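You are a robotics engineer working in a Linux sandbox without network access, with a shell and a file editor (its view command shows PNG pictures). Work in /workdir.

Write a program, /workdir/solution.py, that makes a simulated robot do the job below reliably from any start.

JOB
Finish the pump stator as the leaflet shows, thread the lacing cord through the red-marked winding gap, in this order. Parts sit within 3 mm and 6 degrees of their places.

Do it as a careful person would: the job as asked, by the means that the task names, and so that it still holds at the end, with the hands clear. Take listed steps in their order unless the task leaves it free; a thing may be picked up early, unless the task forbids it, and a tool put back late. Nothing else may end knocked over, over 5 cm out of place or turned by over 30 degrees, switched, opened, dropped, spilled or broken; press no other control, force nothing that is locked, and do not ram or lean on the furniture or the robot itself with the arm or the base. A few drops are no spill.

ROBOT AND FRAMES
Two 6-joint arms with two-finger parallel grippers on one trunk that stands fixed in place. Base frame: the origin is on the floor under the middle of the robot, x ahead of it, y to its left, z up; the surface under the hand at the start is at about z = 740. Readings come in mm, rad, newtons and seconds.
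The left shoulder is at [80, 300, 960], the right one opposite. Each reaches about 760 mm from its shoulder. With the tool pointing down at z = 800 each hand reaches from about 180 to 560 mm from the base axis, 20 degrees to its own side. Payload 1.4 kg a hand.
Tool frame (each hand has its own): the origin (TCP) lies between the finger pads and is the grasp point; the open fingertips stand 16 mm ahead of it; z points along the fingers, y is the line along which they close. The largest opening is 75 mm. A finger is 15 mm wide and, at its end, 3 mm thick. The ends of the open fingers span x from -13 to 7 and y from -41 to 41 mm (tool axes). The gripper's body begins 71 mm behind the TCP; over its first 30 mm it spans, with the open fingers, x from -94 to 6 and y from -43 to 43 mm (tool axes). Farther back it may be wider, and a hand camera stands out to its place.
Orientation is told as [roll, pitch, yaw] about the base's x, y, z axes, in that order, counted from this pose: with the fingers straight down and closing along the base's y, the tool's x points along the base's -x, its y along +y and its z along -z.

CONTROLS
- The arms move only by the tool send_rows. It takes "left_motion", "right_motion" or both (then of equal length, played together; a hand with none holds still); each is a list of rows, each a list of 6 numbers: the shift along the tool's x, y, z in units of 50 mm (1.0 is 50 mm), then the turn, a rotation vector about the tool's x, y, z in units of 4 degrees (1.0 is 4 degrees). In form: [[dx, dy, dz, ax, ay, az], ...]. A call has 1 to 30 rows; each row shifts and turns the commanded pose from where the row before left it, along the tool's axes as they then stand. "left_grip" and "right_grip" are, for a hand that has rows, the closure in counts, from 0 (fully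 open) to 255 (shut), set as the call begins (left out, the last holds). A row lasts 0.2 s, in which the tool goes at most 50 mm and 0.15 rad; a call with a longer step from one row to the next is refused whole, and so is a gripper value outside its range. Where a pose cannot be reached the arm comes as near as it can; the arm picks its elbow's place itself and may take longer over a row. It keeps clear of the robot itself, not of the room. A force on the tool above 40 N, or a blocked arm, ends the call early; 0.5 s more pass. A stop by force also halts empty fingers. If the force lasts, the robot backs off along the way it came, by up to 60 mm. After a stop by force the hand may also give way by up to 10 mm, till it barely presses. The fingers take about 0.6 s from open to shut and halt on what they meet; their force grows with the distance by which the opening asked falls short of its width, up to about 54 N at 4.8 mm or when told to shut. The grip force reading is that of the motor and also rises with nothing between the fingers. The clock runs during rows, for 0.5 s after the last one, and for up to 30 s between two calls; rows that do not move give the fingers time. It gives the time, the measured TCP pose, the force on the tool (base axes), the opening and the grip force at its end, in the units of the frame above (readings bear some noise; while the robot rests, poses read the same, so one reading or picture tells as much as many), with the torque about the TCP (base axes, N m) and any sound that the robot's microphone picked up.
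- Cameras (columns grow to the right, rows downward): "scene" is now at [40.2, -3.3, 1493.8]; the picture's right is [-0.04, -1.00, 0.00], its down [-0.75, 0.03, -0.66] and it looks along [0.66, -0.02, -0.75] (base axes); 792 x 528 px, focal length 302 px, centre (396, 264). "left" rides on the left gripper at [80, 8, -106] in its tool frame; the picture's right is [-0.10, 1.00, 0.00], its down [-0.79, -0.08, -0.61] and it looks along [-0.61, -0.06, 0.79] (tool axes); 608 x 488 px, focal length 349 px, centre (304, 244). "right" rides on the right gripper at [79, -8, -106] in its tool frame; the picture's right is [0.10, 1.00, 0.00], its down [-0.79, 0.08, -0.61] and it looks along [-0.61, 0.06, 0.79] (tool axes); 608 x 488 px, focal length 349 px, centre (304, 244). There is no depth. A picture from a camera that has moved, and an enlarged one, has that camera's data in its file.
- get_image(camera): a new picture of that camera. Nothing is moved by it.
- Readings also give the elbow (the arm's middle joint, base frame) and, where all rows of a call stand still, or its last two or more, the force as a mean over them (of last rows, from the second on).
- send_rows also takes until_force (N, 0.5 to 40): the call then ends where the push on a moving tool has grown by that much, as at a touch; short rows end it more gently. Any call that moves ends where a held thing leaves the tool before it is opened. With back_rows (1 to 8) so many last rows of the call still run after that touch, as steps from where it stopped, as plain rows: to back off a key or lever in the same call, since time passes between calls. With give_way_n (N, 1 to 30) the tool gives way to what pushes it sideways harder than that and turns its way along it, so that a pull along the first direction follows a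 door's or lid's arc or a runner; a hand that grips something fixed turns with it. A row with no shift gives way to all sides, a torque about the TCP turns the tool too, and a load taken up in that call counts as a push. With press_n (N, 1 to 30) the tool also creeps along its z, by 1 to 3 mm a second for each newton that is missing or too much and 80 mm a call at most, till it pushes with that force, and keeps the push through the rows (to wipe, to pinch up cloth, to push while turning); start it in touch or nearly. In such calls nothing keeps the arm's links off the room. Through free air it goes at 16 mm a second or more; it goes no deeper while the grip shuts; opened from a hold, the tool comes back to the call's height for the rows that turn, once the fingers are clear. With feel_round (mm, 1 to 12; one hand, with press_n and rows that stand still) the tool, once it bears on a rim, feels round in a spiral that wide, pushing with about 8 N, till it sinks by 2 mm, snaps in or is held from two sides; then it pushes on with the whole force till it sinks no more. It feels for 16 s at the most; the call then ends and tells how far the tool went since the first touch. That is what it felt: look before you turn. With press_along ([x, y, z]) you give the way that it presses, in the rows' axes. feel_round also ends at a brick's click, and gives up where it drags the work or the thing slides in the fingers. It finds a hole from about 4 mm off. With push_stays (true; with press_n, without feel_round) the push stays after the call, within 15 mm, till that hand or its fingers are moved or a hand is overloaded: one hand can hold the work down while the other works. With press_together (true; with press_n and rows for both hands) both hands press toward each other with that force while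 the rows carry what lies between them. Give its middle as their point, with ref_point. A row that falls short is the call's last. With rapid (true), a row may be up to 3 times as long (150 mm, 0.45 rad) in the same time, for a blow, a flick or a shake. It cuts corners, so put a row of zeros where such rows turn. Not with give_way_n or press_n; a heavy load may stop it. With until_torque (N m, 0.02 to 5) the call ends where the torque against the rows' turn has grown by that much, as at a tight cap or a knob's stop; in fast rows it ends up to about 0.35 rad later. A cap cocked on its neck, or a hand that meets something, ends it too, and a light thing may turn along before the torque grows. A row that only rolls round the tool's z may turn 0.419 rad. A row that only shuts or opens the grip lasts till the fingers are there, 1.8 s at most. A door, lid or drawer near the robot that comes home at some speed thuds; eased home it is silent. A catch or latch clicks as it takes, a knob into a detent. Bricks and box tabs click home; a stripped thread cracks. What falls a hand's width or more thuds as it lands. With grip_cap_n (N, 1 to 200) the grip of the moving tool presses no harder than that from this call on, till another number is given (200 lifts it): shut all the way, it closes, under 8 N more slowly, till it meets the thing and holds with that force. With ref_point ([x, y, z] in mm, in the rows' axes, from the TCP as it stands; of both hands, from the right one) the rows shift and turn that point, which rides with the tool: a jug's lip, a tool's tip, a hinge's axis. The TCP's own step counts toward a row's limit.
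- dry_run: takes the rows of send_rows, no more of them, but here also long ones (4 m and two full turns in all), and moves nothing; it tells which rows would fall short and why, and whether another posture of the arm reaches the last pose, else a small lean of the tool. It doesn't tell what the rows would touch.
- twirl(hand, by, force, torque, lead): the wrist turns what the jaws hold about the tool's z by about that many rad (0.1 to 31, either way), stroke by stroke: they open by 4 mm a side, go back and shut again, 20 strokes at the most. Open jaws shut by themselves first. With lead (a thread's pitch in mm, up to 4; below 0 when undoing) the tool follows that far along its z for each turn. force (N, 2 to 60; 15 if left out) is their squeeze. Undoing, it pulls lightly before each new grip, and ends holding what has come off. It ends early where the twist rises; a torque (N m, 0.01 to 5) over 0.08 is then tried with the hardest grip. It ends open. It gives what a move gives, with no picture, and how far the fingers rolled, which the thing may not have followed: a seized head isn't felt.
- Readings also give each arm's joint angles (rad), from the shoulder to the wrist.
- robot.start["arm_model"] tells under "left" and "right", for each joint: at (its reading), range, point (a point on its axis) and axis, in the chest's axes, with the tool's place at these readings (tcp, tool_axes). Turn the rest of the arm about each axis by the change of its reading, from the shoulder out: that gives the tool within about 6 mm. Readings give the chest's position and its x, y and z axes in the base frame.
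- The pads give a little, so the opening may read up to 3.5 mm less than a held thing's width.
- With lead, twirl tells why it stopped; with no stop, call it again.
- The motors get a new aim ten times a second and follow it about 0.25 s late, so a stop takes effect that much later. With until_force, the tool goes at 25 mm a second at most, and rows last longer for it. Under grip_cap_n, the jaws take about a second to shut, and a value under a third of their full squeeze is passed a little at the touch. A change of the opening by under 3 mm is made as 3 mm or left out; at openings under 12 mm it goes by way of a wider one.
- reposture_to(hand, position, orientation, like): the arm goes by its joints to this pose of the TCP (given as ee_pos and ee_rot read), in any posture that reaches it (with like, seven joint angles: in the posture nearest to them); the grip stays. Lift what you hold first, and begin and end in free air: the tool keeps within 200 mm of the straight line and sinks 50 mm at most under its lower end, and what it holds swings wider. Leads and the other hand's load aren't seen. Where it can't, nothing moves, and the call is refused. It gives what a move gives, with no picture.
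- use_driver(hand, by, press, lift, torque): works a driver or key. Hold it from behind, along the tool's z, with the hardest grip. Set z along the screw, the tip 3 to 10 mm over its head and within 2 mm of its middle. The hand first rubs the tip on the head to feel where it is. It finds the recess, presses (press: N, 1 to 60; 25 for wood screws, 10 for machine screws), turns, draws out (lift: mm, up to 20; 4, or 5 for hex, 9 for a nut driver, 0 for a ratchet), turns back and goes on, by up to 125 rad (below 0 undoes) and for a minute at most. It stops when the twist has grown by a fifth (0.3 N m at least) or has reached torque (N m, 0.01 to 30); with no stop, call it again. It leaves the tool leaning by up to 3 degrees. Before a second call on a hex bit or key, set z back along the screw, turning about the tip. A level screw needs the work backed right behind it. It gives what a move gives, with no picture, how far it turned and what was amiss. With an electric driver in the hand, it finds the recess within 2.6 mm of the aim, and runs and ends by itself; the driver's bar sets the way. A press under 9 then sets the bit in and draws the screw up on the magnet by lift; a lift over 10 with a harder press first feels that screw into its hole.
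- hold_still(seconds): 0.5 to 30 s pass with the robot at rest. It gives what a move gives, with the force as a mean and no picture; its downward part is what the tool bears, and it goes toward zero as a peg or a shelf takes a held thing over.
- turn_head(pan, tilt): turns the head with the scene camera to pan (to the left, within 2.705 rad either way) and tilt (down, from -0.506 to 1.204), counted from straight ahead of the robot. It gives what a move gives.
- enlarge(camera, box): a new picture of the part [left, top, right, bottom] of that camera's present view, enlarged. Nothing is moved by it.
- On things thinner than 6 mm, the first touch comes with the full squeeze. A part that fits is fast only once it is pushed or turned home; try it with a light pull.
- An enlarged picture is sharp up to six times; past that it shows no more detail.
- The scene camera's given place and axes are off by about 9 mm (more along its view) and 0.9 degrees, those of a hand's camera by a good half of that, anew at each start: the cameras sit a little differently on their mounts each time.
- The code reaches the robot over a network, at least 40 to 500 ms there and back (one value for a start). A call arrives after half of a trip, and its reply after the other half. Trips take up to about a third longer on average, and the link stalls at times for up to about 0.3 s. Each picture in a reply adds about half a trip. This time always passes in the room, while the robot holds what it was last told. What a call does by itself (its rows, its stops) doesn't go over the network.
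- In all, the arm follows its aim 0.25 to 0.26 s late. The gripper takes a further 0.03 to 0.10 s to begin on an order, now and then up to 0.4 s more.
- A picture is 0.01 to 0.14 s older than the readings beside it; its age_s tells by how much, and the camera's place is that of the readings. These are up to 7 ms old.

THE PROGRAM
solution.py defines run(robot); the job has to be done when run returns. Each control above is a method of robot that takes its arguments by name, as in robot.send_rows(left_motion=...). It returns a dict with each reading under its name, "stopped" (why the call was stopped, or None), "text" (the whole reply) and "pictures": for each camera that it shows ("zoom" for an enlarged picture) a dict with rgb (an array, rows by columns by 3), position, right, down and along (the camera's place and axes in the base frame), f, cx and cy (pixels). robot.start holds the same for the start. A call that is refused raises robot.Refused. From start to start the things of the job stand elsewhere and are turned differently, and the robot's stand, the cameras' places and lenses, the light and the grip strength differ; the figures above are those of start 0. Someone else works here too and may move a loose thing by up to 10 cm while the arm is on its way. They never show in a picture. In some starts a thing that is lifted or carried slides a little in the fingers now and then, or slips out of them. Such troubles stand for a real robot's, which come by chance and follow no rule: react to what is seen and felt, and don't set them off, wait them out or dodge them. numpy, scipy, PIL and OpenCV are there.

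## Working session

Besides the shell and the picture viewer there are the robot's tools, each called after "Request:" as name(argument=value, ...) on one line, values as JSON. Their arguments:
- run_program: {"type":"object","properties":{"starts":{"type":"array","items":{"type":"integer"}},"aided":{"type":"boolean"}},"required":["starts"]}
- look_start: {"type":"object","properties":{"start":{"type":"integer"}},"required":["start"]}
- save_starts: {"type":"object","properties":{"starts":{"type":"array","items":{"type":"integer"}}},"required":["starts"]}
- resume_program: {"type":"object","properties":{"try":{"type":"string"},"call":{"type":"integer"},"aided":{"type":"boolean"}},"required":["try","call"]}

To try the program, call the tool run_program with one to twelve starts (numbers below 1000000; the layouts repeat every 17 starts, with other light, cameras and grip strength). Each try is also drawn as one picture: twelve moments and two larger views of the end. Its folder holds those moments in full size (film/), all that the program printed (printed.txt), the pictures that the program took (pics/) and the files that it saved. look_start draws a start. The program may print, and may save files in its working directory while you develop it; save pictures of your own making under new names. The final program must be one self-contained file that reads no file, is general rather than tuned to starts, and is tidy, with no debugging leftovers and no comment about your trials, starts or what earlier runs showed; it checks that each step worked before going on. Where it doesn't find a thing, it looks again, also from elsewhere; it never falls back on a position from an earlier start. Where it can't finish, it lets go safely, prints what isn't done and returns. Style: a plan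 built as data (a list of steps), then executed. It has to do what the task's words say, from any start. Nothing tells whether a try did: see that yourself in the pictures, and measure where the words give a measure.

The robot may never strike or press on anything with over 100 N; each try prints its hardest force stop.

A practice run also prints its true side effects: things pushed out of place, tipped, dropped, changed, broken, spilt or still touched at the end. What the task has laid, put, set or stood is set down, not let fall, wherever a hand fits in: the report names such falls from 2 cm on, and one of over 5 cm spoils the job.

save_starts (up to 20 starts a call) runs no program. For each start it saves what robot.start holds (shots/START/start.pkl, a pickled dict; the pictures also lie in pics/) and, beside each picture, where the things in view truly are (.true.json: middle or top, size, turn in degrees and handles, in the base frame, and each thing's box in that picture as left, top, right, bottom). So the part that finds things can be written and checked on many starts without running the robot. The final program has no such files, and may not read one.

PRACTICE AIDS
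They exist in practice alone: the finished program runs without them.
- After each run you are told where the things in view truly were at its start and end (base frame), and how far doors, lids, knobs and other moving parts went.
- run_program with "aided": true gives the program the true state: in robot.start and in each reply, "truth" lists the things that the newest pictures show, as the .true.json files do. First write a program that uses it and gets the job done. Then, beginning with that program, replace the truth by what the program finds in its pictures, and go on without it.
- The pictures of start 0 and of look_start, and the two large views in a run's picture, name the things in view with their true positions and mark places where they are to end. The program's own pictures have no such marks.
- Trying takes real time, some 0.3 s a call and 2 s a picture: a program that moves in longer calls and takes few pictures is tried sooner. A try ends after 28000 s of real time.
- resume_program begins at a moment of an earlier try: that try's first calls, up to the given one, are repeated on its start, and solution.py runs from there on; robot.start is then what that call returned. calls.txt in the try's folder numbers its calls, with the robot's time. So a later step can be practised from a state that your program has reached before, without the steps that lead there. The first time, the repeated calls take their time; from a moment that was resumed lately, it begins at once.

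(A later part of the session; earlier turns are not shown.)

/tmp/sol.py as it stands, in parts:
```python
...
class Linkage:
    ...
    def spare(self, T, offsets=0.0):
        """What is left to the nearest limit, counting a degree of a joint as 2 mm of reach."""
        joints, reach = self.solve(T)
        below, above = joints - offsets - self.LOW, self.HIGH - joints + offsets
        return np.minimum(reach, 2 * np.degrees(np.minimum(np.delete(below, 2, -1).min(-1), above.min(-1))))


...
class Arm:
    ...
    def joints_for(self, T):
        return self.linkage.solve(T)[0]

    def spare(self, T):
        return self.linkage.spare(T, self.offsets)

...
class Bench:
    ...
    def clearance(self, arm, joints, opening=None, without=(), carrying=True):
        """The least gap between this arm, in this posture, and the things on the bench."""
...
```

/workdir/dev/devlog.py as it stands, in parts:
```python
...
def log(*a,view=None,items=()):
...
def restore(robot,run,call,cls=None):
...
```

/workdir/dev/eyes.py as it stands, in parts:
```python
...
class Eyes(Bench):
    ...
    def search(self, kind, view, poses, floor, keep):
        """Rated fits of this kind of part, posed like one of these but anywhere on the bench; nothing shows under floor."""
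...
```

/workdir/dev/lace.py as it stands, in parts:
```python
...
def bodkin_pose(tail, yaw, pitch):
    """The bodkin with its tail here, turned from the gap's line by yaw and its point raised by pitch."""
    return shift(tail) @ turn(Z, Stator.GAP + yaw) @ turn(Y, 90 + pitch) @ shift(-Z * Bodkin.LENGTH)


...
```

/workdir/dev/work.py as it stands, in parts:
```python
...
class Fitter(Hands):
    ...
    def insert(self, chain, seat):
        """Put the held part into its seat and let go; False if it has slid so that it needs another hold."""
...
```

View /tmp/s.png

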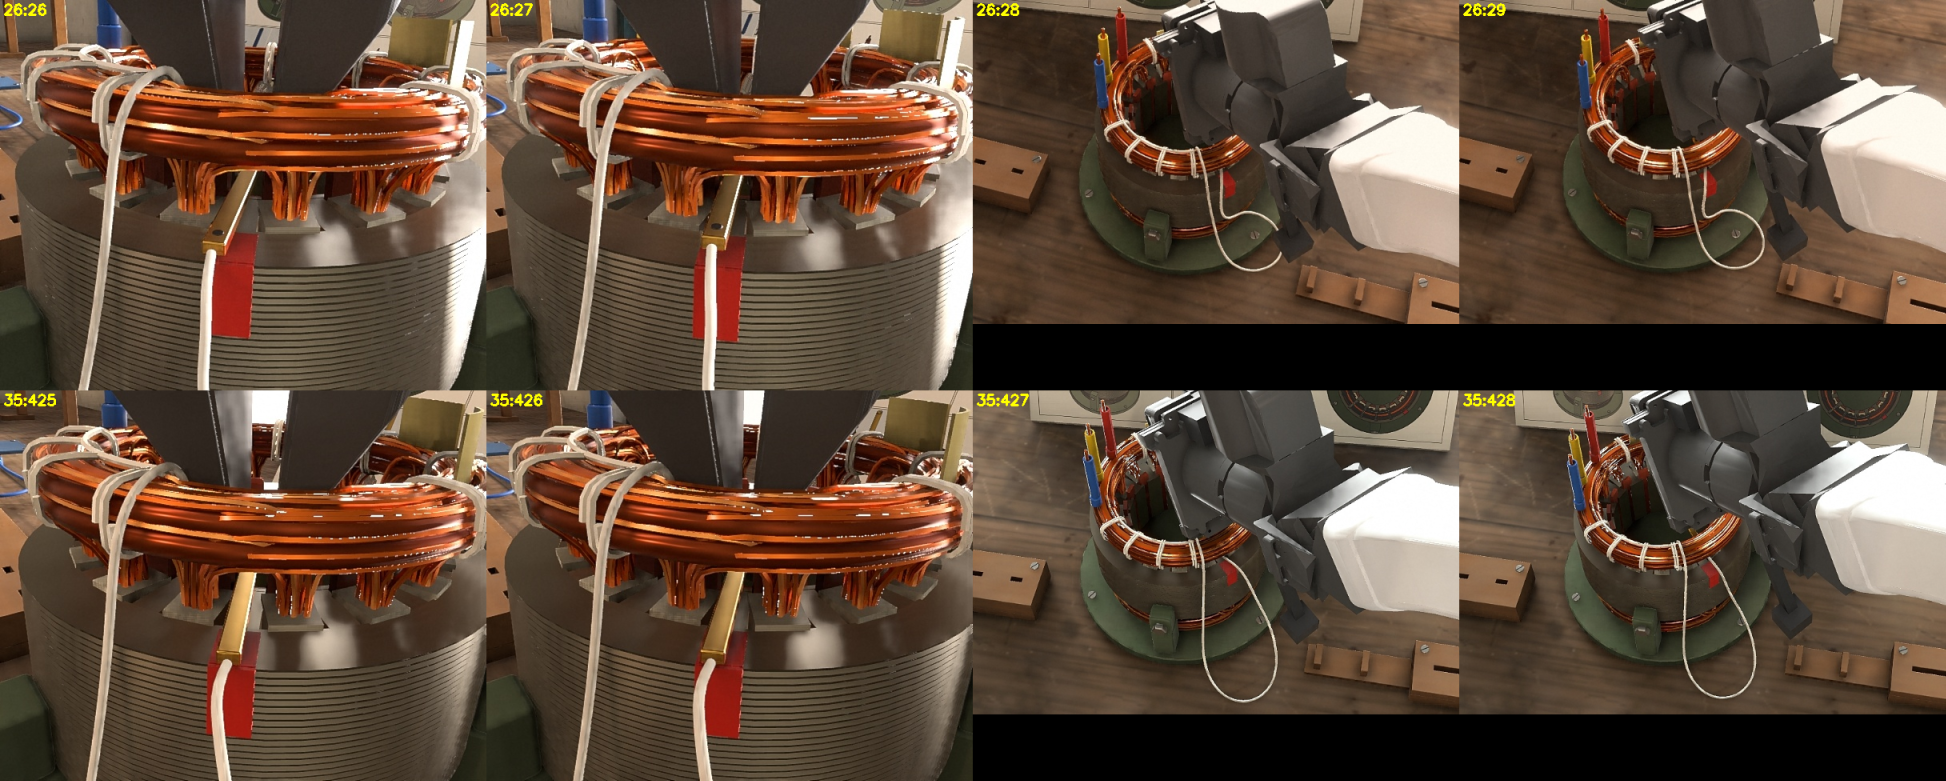

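```bash
cd /workdir/runs; sed -n '/ astride /,/===== 21/p' 028_start130/log.txt | cut -c1-150; c=$(grep " astride " 028_start130/log.txt | awk '{print substr($2,2)}'); sed -n "$((c-1)),$((c+9))p" 028_start130/calls.txt | cut -c1-260; cd ../dev; cat > /tmp/dw.py <<'EOF'
import sys,glob,re,time,numpy as np
sys.path.insert(0,'/workdir/dev')
import devlog,builtins; devlog.STATE['offline']=True
from job import *
for f in sorted(glob.glob('/workdir/runs/02[58]*/log.txt')):
    m=re.search(r'CHECKPOINT (\d+) step 20',open(f).read())
    if not m: continue
    run=f.split('/')[-2]; job=devlog.restore(None,run,int(m[1]),Job); arm=job.holder
    if not arm: continue
    seat=job.steps[19].arguments[0]
    out=[]
    for pitch in (0,10,20,30):
        way=np.array([bodkin_pose(seat.out*r+Z*h,0,pitch) for r,h in ((34,5),(26,5),(22,5),(26,50),(70,200))])
        out.append(f'{pitch}: {arm.spare(way@inv(arm.in_hand)).round()} {[round(job.clearance(arm,j,carrying=False)) for j in arm.joints_for(way@inv(arm.in_hand))[:3]]}')
    print(run[4:],arm.name,'lag',arm.lag.round(1),'tcp in part',arm.hold.T[:3,3].round(1),' '.join(out[1:]))
EOF
./py /tmp/dw.py
```

```text
 2312 c728 t1293 astride [-0.05  0.84  1.69  0.04 -0.12 -0.17] [-4.32 -1.99 -1.14] [ov375]
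 2315 c730 t1294 closed 3.70 [ 0.57  0.95  2.2   0.   -0.23 -0.22] [0.49 0.05 0.28] [ov376]
 2328 c732 t1299 pulled [-43.85 -41.36 -11.16] [-1.61 -2.63  1.5 ] 3.70 [ov377]
 2328 c732 t1299 TRUTH lbo a-135.0 r36.8 z6 t9 y-137 
 2328 c732 t1299 ===== 20 drawing the cord through cpu 254 MB 154 
 2328 c732 t1299 CHECKPOINT 732 step 20 
 2338 c734 t1302 pulled [-38.18 -33.21  26.24] [ 0.12  0.14 -4.21] 3.70 [ov378]
 2338 c734 t1302 TRUTH lbo a-141.7 r24.2 z38 t31 y-136 
 2361 c737 t1312 pulled [-51.75 -49.13 197.02] [-2.82 -0.61 -2.26] 3.30 [ov379]
 2361 c737 t1312 TRUTH lbo a-143.5 r33.6 z203 t82 y-139 
 2361 c737 t1312 CHECKPOINT 737 drawn 
 2361 c737 t1312 ===== 21 laying the bodkin down cpu 254 MB 154 
727 1292.6 s send_rows
728 1292.7 s enlarge
729 1294.3 s send_rows
730 1294.4 s enlarge
731 1298.6 s send_rows
732 1298.8 s enlarge
733 1302.4 s send_rows
734 1302.5 s enlarge
735 1309.6 s send_rows
736 1311.9 s send_rows
737 1312.1 s enlarge
start51 right lag [ 0.9 -1.   5.4] tcp in part [-11.9  -0.4  13.2] 10: [ 16.   9.   5.  -3. -29.] [14, 11, 8] 20: [57. 49. 45. 38. 12.] [20, 15, 13] 30: [94. 86. 82. 77. 54.] [19, 19, 17]
start52 right lag [14.9 14.  16.4] tcp in part [-14.8  -0.6  10.9] 10: [ 18.  11.   7.  -2. -31.] [14, 9, 5] 20: [62. 54. 50. 42. 10.] [20, 16, 15] 30: [104.  96.  93.  85.  53.] [23, 19, 16]
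start54 right lag [0.2 1.3 4.8] tcp in part [-11.2   0.4  12.8] 10: [ 20.  13.   9.   1. -26.] [14, 10, 7] 20: [59. 52. 48. 42. 14.] [19, 15, 13] 30: [96. 89. 85. 80. 55.] [19, 19, 17]
start55 right lag [-4.4  1.5  2.8] tcp in part [-11.2   0.4  15.4] 10: [ 17.   9.   6.  -3. -31.] [13, 10, 8] 20: [59. 52. 48. 40. 10.] [19, 16, 14] 30: [100.  92.  88.  81.  53.] [21, 19, 18]
start57 right lag [ 0.9 -0.4  4.5] tcp in part [-10.   -1.   13.4] 10: [ 20.  12.   8.   1. -24.] [13, 9, 6] 20: [61. 53. 49. 43. 18.] [20, 16, 13] 30: [99. 91. 88. 83. 60.] [19, 19, 16]
start58 right lag [ 0.4 -0.7  2.4] tcp in part [-13.3  -0.1  12.2] 10: [ 19.  11.   7.  -0. -25.] [15, 12, 9] 20: [60. 52. 48. 41. 17.] [19, 16, 14] 30: [97. 89. 85. 80. 59.] [20, 19, 19]
start67 left lag [15.5 18.5  9.1] tcp in part [-11.2  -1.5  13.7] 10: [ 81.  81.  82.  63. -36.] [11, 5, 1] 20: [ 90.  91.  92.  73. -16.] [20, 16, 14] 30: [74. 74. 75. 74. -7.] [23, 18, 16]
start124 right lag [2.3 0.  4.4] tcp in part [-13.9  -0.4  13.7] 10: [ 19.  11.   7.  -1. -31.] [14, 9, 7] 20: [62. 54. 51. 42. 10.] [20, 16, 15] 30: [104.  96.  92.  85.  53.] [22, 19, 17]
start128 right lag [ 1.9  4.7 -0.1] tcp in part [-9.5  0.7 15.5] 10: [ 24.  17.  13.   5. -22.] [12, 9, 7] 20: [66. 58. 54. 47. 19.] [19, 16, 13] 30: [105.  97.  93.  87.  61.] [19, 19, 19]
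start129 right lag [2.3 6.3 2.2] tcp in part [-11.4  -0.9  15.1] 10: [56. 49. 45. 35. -3.] [13, 7, 3] 20: [97. 90. 86. 76. 35.] [20, 17, 14] 30: [138. 131. 127. 118.  76.] [23, 19, 16]
start130 right lag [16.2 16.2 19.5] tcp in part [-15.2  -0.3  13.2] 10: [ 16.   9.   5.  -4. -39.] [14, 8, 4] 20: [58. 51. 47. 37. -0.] [20, 16, 14] 30: [98. 91. 88. 79. 40.] [23, 18, 17]
start131 right lag [1.2 1.4 5.1] tcp in part [-13.1   3.2  12. ] 10: [ 18.  10.   6.  -2. -29.] [14, 9, 8] 20: [60. 52. 48. 41. 12.] [18, 15, 13] 30: [100.  92.  88.  82.  55.] [22, 18, 15]
start132 right lag [2.1 1.9 4.7] tcp in part [-9.7 -0.4 16.2] 10: [ 23.  16.  12.   3. -27.] [13, 8, 6] 20: [66. 58. 54. 46. 14.] [19, 16, 13] 30: [107.  99.  95.  88.  56.] [21, 19, 17]
start133 right lag [0.5 3.  3.5] tcp in part [-7.8 -0.1 12.9] 10: [ 21.  14.  10.   2. -26.] [12, 7, 5] 20: [61. 53. 50. 42. 14.] [19, 13, 12] 30: [98. 90. 87. 81. 54.] [18, 17, 16]
start134 right lag [-1.2  0.2  4.6] tcp in part [-10.2   0.3  16.6] 10: [ 16.   9.   5.  -3. -31.] [13, 10, 7] 20: [58. 51. 47. 39. 10.] [19, 17, 14] 30: [98. 91. 87. 80. 52.] [20, 19, 18]
start135 right lag [0.5 0.3 1. ] tcp in part [-9.5 -0.4 12.3] 10: [ 21.  14.  10.   3. -21.] [13, 8, 6] 20: [62. 54. 50. 44. 20.] [19, 14, 13] 30: [99. 91. 87. 83. 62.] [18, 18, 16]
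```

```bash
cd /workdir/dev; cat > /tmp/dw.py <<'EOF'
import sys,glob,re,time,numpy as np
sys.path.insert(0,'/workdir/dev')
import devlog,builtins; devlog.STATE['offline']=True
from job import *
for f in sorted(glob.glob('/workdir/runs/02[4589]*/log.txt')):
    m=re.search(r'CHECKPOINT (\d+) step 20',open(f).read())
    if not m: continue
    run=f.split('/')[-2]; job=devlog.restore(None,run,int(m[1]),Job); arm=job.holder
    if not arm: continue
    seat=job.steps[19].arguments[0]
    way=np.array([bodkin_pose(seat.out*r+Z*h,0,p) for r,h,p in ((72,1.5,0),(58, 6, 5), (44, 8, 14), (26, 9, 24), (26, 50, 26))])
    old=np.array([bodkin_pose(seat.out*(72-38*k)+Z*(1.5+3.5*k),0,30*k) for k in (0.15,0.3,0.5)])
    cl=lambda way:[round(job.clearance(arm,j,carrying=False)) for j in arm.joints_for(way@inv(arm.in_hand))]
    top=np.array([bodkin_pose(seat.out*r+Z*200,0,p) for r in (70,35) for p in (20,30,40)])
    print(run[4:],arm.name,arm.spare(way@inv(arm.in_hand)).round(),cl(way),'old',cl(old),'top',arm.spare(top@inv(arm.in_hand)).round())
EOF
./py /tmp/dw.py
```

```text
start41 right [15. 22. 45. 66. 65.] [0, 12, 20, 19, 20] old [4, 7, 11] top [ 18.  60. 101. -11.  31.  71.]
start42 right [10. 17. 41. 65. 62.] [1, 14, 23, 17, 19] old [5, 9, 13] top [  7.  49.  91. -20.  22.  64.]
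start45 right [ 9. 15. 39. 63. 60.] [4, 17, 21, 16, 18] old [8, 12, 16] top [ -0.  40.  81. -26.  15.  57.]
start51 right [12. 18. 42. 64. 62.] [1, 13, 21, 16, 20] old [5, 8, 12] top [ 12.  54.  95. -16.  26.  66.]
start52 right [12. 19. 45. 70. 68.] [8, 20, 23, 17, 19] old [12, 16, 20] top [ 10.  53.  96. -18.  25.  69.]
start54 right [15. 22. 45. 66. 65.] [1, 13, 21, 17, 20] old [5, 8, 12] top [ 14.  55.  95. -13.  28.  68.]
start55 right [12. 18. 43. 67. 65.] [1, 14, 23, 18, 19] old [5, 9, 13] top [ 10.  53.  95. -18.  25.  67.]
start57 right [15. 22. 45. 68. 67.] [0, 13, 21, 16, 18] old [4, 8, 12] top [ 18.  60. 102. -11.  31.  72.]
start58 right [15. 21. 45. 67. 65.] [2, 14, 22, 17, 22] old [6, 9, 13] top [ 17.  59. 100. -13.  30.  70.]
start67 left [72. 75. 82. 87. 79.] [4, 16, 21, 17, 17] old [8, 12, 16] top [-16.  -7.  -4. -11.   6.  18.]
start124 right [13. 20. 45. 71. 68.] [5, 17, 23, 17, 19] old [9, 13, 17] top [ 10.  53.  96. -18.  25.  69.]
start128 right [19. 26. 50. 73. 71.] [-1, 12, 20, 18, 19] old [3, 7, 11] top [ 19.  61. 103.  -9.  33.  75.]
start129 right [ 50.  57.  80. 105. 101.] [3, 15, 22, 18, 19] old [7, 11, 15] top [ 35.  76. 117.  10.  51.  93.]
start130 right [10. 17. 41. 66. 62.] [7, 19, 23, 16, 19] old [11, 14, 19] top [ -0.  40.  82. -26.  16.  58.]
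start131 right [12. 19. 44. 68. 66.] [3, 15, 21, 16, 20] old [7, 11, 15] top [ 12.  55.  98. -16.  27.  69.]
start132 right [18. 25. 49. 74. 71.] [1, 13, 21, 18, 19] old [5, 9, 13] top [ 14.  56.  99. -14.  28.  71.]
start133 right [17. 23. 46. 68. 66.] [0, 12, 20, 16, 18] old [3, 7, 11] top [ 14.  54.  95. -13.  28.  68.]
start134 right [11. 18. 42. 66. 64.] [0, 13, 21, 18, 20] old [4, 8, 12] top [ 10.  52.  94. -18.  24.  66.]
start135 right [18. 24. 47. 69. 67.] [0, 12, 20, 16, 18] old [4, 7, 11] top [ 20.  62. 103.  -9.  33.  73.]
start126 right [16. 22. 46. 67. 66.] [1, 13, 22, 16, 20] old [5, 9, 13] top [ 19.  61. 102. -10.  31.  72.]
```

```bash
cd /workdir/dev; ls; cat lace.py
```

```text
__pycache__
arm.py
ba.py
bak
bench.py
body.py
build.py
calfit.py
calmodel.py
dbg.py
devlog.py
drive.json
drive.py
e1.py
e10.py
e11.py
e12.py
e2.py
e3.py
e4.py
e5.py
e6.py
e7.py
e8.py
e9.py
ed.py
eyes.py
feas.py
feas2.py
fing.py
geom.py
grips.py
hands.py
header.txt
job.py
kin.py
lace.py
lg
off.py
old_grips.py
old_work.py
ov.py
ov2.py
py
reach.py
resid.py
shapes.py
sheet.py
sm
vision.py
work.py
xl.py
xp1.py
from work import *

# ---------------------------------------------------------------- threading the cord


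def bodkin_pose(tail, yaw, pitch):
    """The bodkin with its tail here, turned from the gap's line by yaw and its point raised by pitch."""
    return shift(tail) @ turn(Z, Stator.GAP + yaw) @ turn(Y, 90 + pitch) @ shift(-Z * Bodkin.LENGTH)


class Lacer(Fitter):
    PULL = 22.0
    PUSHER = shift(Gripper.BACK[1][-1], 0, Gripper.TIP) @ inv(tool_axes(0, 54))
    WIDE, NARROW = 18.0, 8.0

    def push_on(self, seat):
        """Close the fingers loosely round the cord, and push the bodkin in by its tail as far as the stack's rim lets them."""
        arm, part = seat.arm, seat.part
        start = shift(part.tail * (1, 1, 0) + 3 * seat.out + Z * 2) @ turn(Z, Stator.GAP + 180) @ inv(self.PUSHER)
        if apart(arm.tool, start)[0] > 25:
            self.travel(arm, arm.joints_for(shift(Z * 20 + seat.out * 12) @ start), 16)
            self.sight_stator(self.photo(arm, part.tail, 150), 12)
        self.settle(arm, seat.over(start, 11), 2)
        self.lead(arm, HERE, start, -seat.out, 3, seat.FORCE)
        log("pinch", view=self.photo(arm.partner, part.tail, 120))
        arm.rest(4, opening=2.6)
        log("cord", arm.opening)
        goal = station(Stator.GAP, Stator.OUTSIDE - 3.5, 3) @ turn(Z, 180)
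        self.lead(arm, self.PUSHER, goal, -seat.out, 4, seat.FORCE, 0.4)
        log("pushed", view=self.photo(arm.partner, part.centre, 120))
        arm.rest(4, opening=12)
        arm.glide(seat.over(arm.aim, 8), 5, 0)
        arm.glide(shift(Z * 35 + seat.out * 12) @ arm.aim, 8, 0)

    def bore_poses(self, seat):
        """The tool's poses in the bore, as near the gap as its fingers get when they are wide and when they are narrow."""
        arm = seat.arm
        for tilt in range(22, 48, 2):
            tools = [station(Stator.GAP, radius, -3) @ tool_axes(180, tilt) @ shift(-Gripper.FRONT, 0, -Gripper.TIP)
                     for radius in range(29, 8, -1)]
            poses = [next((tool for tool in tools if self.room_at(arm, tool, opening, seat.part) > gap), None)
                     for opening, gap in ((self.WIDE, 1.2), (self.NARROW, -1.0))]
            if poses[0] is not None and arm.spare(poses[0]) > 8:
                log("bore", tilt, [apply(T, (7, 0, 16)) @ seat.out for T in poses], arm.spare(poses[0]))
                return poses
        raise Trouble("the bodkin's point can't be reached")

    def look_over(self, seat, tool):
        """From over the ring, find how far the bodkin still stands out of the gap; a point that rides on a wedge is pushed off."""
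        arm = seat.arm
        for _ in range(5):
            self.travel(arm, arm.joints_for(shift(Z * 55 + seat.out * 40) @ tool), self.WIDE)
            self.sight_stator(self.photo(arm, Z * 15 + seat.out * 25, 170), 12)
            self.examine(seat, [arm.partner] * 3)
            push = seat.remedy(seat.part)
            if not push:
                return seat.offset(seat.part.T)[0]
            self.nudge(seat, *push)
        raise Trouble("the bodkin's point stays on a wedge")

    def take_point(self, seat, wide, narrow):
        """Grip the bodkin behind its taper, where it stands out into the bore."""
        arm, part = seat.arm, seat.part
        arm.glide(shift(Z * 52 + seat.out * 22) @ wide, pause=0)
        self.settle(arm, shift(Z * 3) @ wide @ shift(-Z * 18), 2.5)
        self.sight_stator(self.photo(arm, Z * 15 + seat.out * 25, 150), 4)
        self.lead(arm, HERE, wide, wide[:3, 2], 4, seat.FORCE)
        arm.rest(3, opening=self.NARROW)
        arm.glide(narrow @ inv(arm.tool) @ arm.aim, 2)
        log("astride", twist_to(narrow, arm.tool), arm.force, view=self.photo(arm, part.centre, 100))
        arm.rest(4, opening=0)
        log("closed", arm.opening, twist_to(narrow, arm.tool), arm.force, view=self.photo(arm, part.centre, 100))
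        if arm.opening < 1.2:
            arm.rest(3, opening=self.NARROW)
            arm.glide(shift(Z * 52 + seat.out * 22) @ wide, 8)
            return False
        part.T = shift(-Z * 5) @ seat.over(seat.T, seat.offset(part.T)[0])
        arm.keep(part, Hold(inv(part.T) @ arm.tool, arm.opening + 1.5))
        return True

    def change_ends(self, seat):
        """Bring the bodkin, let go in the gap, into the fingers by its point."""
        wide, narrow = self.bore_poses(seat)
        edge = apply(narrow, (Gripper.FRONT, 0, Gripper.TIP - 5)) @ seat.out
        tools = [seat.arm.tool, wide, shift(Z * 55 + seat.out * 40) @ wide]
        self.post(seat.arm, tools, apply(seat.T, seat.part.spine(*seat.part.SHOWN)), seat.part)
        for attempt in range(6):
            self.push_on(seat)
            bite = edge - (Stator.OUTSIDE - Bodkin.LENGTH + self.look_over(seat, wide))
            log("bite", bite)
            checkpoint(self, "pushed")
            if bite > 11 - 2 * attempt:
                if self.take_point(seat, wide, narrow):
                    return
                self.look_over(seat, wide)
        raise Trouble("the fingers keep missing the bodkin's point")

    def pull(self, arm, goal):
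        if not arm.held:
            raise Trouble("the bodkin has slipped from the fingers")
        if not arm.glide(goal @ inv(arm.in_hand), 4.5, until_force=self.PULL):
            raise Trouble(f"the cord would not run: {arm.stopped}")
        arm.held.T = arm.tool @ arm.in_hand
        log("pulled", arm.held.tail, arm.force, arm.opening, view=self.photo(None, (arm.held.tail + (-50, -50, 0)) / 2, 260))
        log_truth("bodkin")

    def resting_way(self, arm):
        """The held bodkin's way down to a free spot, on the side away from the separators and past the gap if it can be."""
        out, options = station(Stator.GAP)[:3, 0], []
        for angle, radius, yaw in itertools.product(range(150, 240, 10), range(110, 170, 10), range(-45, 76, 15)):
            tail = station(angle, radius, BENCH + 2)[:3, 3]
            way = np.array([bodkin_pose(tail + Z * height, yaw, pitch) for height, pitch in ((215, 20), (120, 14), (60, 8), (18, 4))])
            if arm.spare(way @ inv(arm.in_hand)).min() > 15:
                options.append((max(tail @ out, 45) + radius + abs(yaw) / 5, len(options), way))
        for _, _, way in sorted(options):
            if all(self.clearance(arm, joints) > 12 for joints in arm.joints_for(way @ inv(arm.in_hand))):
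                return way
        raise Trouble("there is no place to lay the bodkin")

    @staticmethod
    def drawing_way(seat):
        """The bodkin's poses in the bore, over it and far above it, with its point raised so that the arm reaches."""
        ways = [np.array([bodkin_pose(seat.out * radius + Z * height, 0, pitch) for radius, height in ((34, 5), (38, 50), (70, 200))])
                for pitch in (20, 10, 30, 0)]
        return max(ways, key=lambda way: min(seat.arm.spare(way @ inv(seat.arm.in_hand)).min(), 30))

    def draw_out(self, seat):
        """Take the bodkin by its point and draw it into the bore."""
        if not seat.part.seated:
            self.fit(seat)
        if not seat.arm.held:
            self.change_ends(seat)
        self.park(seat.arm.partner)
        self.pull(seat.arm, self.drawing_way(seat)[0])
        seat.part.seated = False

    def draw_through(self, seat):
        for goal in self.drawing_way(seat)[1:]:
            self.pull(seat.arm, goal)
        checkpoint(self, "drawn")

    def lay_down(self, seat):
        arm = seat.arm
        if arm.held:
            for goal in self.resting_way(arm):
                self.pull(arm, goal)
            self.lead(arm, arm.in_hand, shift(-Z * 26) @ goal, -Z, 3)
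            seat.part.T = shift(-Z * 18) @ goal
            self.back_off(arm, 20)
```

```bash
cd /workdir/dev; cat job.py; cat drive.py; cat drive.json; cat /tmp/dw.py
```

```text
from lace import *

# ---------------------------------------------------------------- the job


class Job(Lacer):
    KIT = {BlueSleeve: 1, YellowSleeve: 1, RedSleeve: 1, Separator: 3, Wedge: 6}
    TRIES = 6

    def find_cameras(self):
        """Raise the arms out of the head's view, and find each hand's camera on its mount."""
        for arm in self.arms:
            found = self.find_mount(arm)
            arm.follow(arm.swing(arm.told, self.parked(arm)))
            for roll in (0, 0.5, -0.5, 1, -1):
                if not found:
                    rolled = self.parked(arm) + (0, 0, 0, 0, 0, roll)
                    arm.follow(arm.swing(arm.told, rolled) + [rolled] * 2)
                    found = self.find_mount(arm)
            if not found:
                raise Trouble(f"the {arm.name} camera can't make out its fingers")

    def face_stator(self):
        if not self.find_stator():
            for pan, tilt in itertools.product((0, 0.35, -0.35), (0.85, 0.65)):
                self.robot.turn_head(pan=pan, tilt=tilt)
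                if self.find_stator():
                    return
            raise Trouble("the stator is not to be seen")

    def find_parts(self):
        self.survey(self.KIT)
        self.parts.append(Bodkin(shift(self.racks[Separator][-3][0] + Z * 14) @ turn(Z, 90) @ Bodkin.lying()))

    def find_bodkin(self):
        self.find(next(part for part in self.parts if isinstance(part, Bodkin)))

    def clear_hands(self):
        for arm in self.arms:
            self.park(arm)

    def recover(self, trouble):
        """Get the hands free after a step has gone wrong; a part that slipped out at its seat may have gone in."""
        if isinstance(trouble, Lost):
            trouble.part.lost = not trouble.part.seated
            for arm in self.arms:
                if arm.held is trouble.part:
                    arm.held = None
        for arm in self.arms:
            if not (arm.held and isinstance(arm.held, Bodkin) and arm.held.seated):
                self.withdraw(arm)

    def give_up(self, trouble):
        for action in (functools.partial(self.recover, trouble), lambda: self.holder and self.put_away(self.holder), self.clear_hands):
            with contextlib.suppress(Trouble, self.robot.Refused):
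                action()

    def attempt(self, step):
        """Carry out a step, anew after each trouble; gives the last trouble if it could not be done."""
        trouble = None
        for _ in range(self.TRIES):
            try:
                if trouble:
                    self.recover(trouble)
                return step.action(self, *step.arguments)
            except (Trouble, ValueError, self.robot.Refused) as error:
                trouble = error
                log("TROUBLE", trouble, traceback.format_exc(), view=self.photo(None, np.array([-60, -60, -50.0]), 450) if hasattr(self, "head") else None)
                checkpoint(self, "trouble")
        return trouble


Step = collections.namedtuple("Step", "name action arguments", defaults=((),))


def plan(job):
    gap = Gap()
    seats = [*map(Slot, Stator.OPEN_SLOTS[::-1]), *map(Pocket, Stator.POCKETS), *map(Lead, (RedSleeve, YellowSleeve, BlueSleeve))]
    return [Step("finding the hands' cameras", Job.find_cameras),
            Step("finding the stator", Job.face_stator),
            *(Step(f"measuring the {arm.name} arm", Job.calibrate, (arm,)) for arm in job.arms),
            Step("finding the parts", Job.find_parts),
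            *(Step(seat.name, Job.fit, (seat,)) for seat in seats),
            Step("finding the bodkin", Job.find_bodkin),
            Step(gap.name, Job.fit, (gap,)),
            Step("drawing the bodkin out of the gap", Job.draw_out, (gap,)),
            Step("drawing the cord through", Job.draw_through, (gap,)),
            Step("laying the bodkin down", Job.lay_down, (gap,)),
            Step("clearing the hands", Job.clear_hands)]


def run(robot):
    job = Job(robot)
    steps = plan(job)
    for index, step in enumerate(steps):
        trouble = job.attempt(step)
        if trouble:
            job.give_up(trouble)
            print(f"Stopped because {trouble}. Not done: {'; '.join(step.name for step in steps[index:])}.")
            return
    print("The stator is finished and the cord is threaded.")
"""development driver: runs job.plan with logging, checkpoints, step choice and resuming (see drive.json)"""
import devlog,traceback,os,json,builtins,resource
builtins.traceback=traceback
from job import *
def run(robot):
    start=os.getcwd().split('start')[-1].split('_')[0]
    conf=json.load(open('/workdir/dev/drive.json')); conf={**conf.get('all',{}),**conf.get(start,{})}
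    robot=devlog.Spy(robot); devlog.STATE['limit']=conf.get('limit',7000)
    try:
        if 'resume' in conf:
            job=devlog.restore(robot,*conf['resume'],Job)
        else:
            job=Job(robot); job.steps=plan(job); job.index=0
        if 'before' in conf: exec(conf['before'])
        while job.index<len(job.steps):
            step=job.steps[job.index]
            if job.index not in conf.get('skip',[]) and job.index<conf.get('stop',99):
                log('=====',job.index,step.name,'cpu',round(__import__('time').process_time()),'MB',resource.getrusage(resource.RUSAGE_SELF).ru_maxrss//1024)
                checkpoint(job,f'step {job.index}')
                trouble=job.attempt(step)
                if trouble:
                    log('GAVE UP',step.name,trouble); print('gave up',step.name,trouble)
                    job.give_up(trouble)
                    if job.index<5 or job.index>16 or conf.get('halt'): break
            job.index+=1
        if 'after' in conf: exec(conf['after'])
        log('end',view=job.photo(None,np.array([-40,0,-20.]),260)); log_truth('ALL')
    except Exception:
        log(traceback.format_exc()); print('exception')
{"all":{"limit":6500},"126":{"resume":["028_start126",722],"before":"g=job.steps[19].arguments[0]; g.part.lost=True; g.released=12.6"}}
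import sys,glob,re,time,numpy as np
sys.path.insert(0,'/workdir/dev')
import devlog,builtins; devlog.STATE['offline']=True
from job import *
for f in sorted(glob.glob('/workdir/runs/02[4589]*/log.txt')):
    m=re.search(r'CHECKPOINT (\d+) step 20',open(f).read())
    if not m: continue
    run=f.split('/')[-2]; job=devlog.restore(None,run,int(m[1]),Job); arm=job.holder
    if not arm: continue
    seat=job.steps[19].arguments[0]
    way=np.array([bodkin_pose(seat.out*r+Z*h,0,p) for r,h,p in ((72,1.5,0),(58, 6, 5), (44, 8, 14), (26, 9, 24), (26, 50, 26))])
    old=np.array([bodkin_pose(seat.out*(72-38*k)+Z*(1.5+3.5*k),0,30*k) for k in (0.15,0.3,0.5)])
    cl=lambda way:[round(job.clearance(arm,j,carrying=False)) for j in arm.joints_for(way@inv(arm.in_hand))]
    top=np.array([bodkin_pose(seat.out*r+Z*200,0,p) for r in (70,35) for p in (20,30,40)])
    print(run[4:],arm.name,arm.spare(way@inv(arm.in_hand)).round(),cl(way),'old',cl(old),'top',arm.spare(top@inv(arm.in_hand)).round())
```

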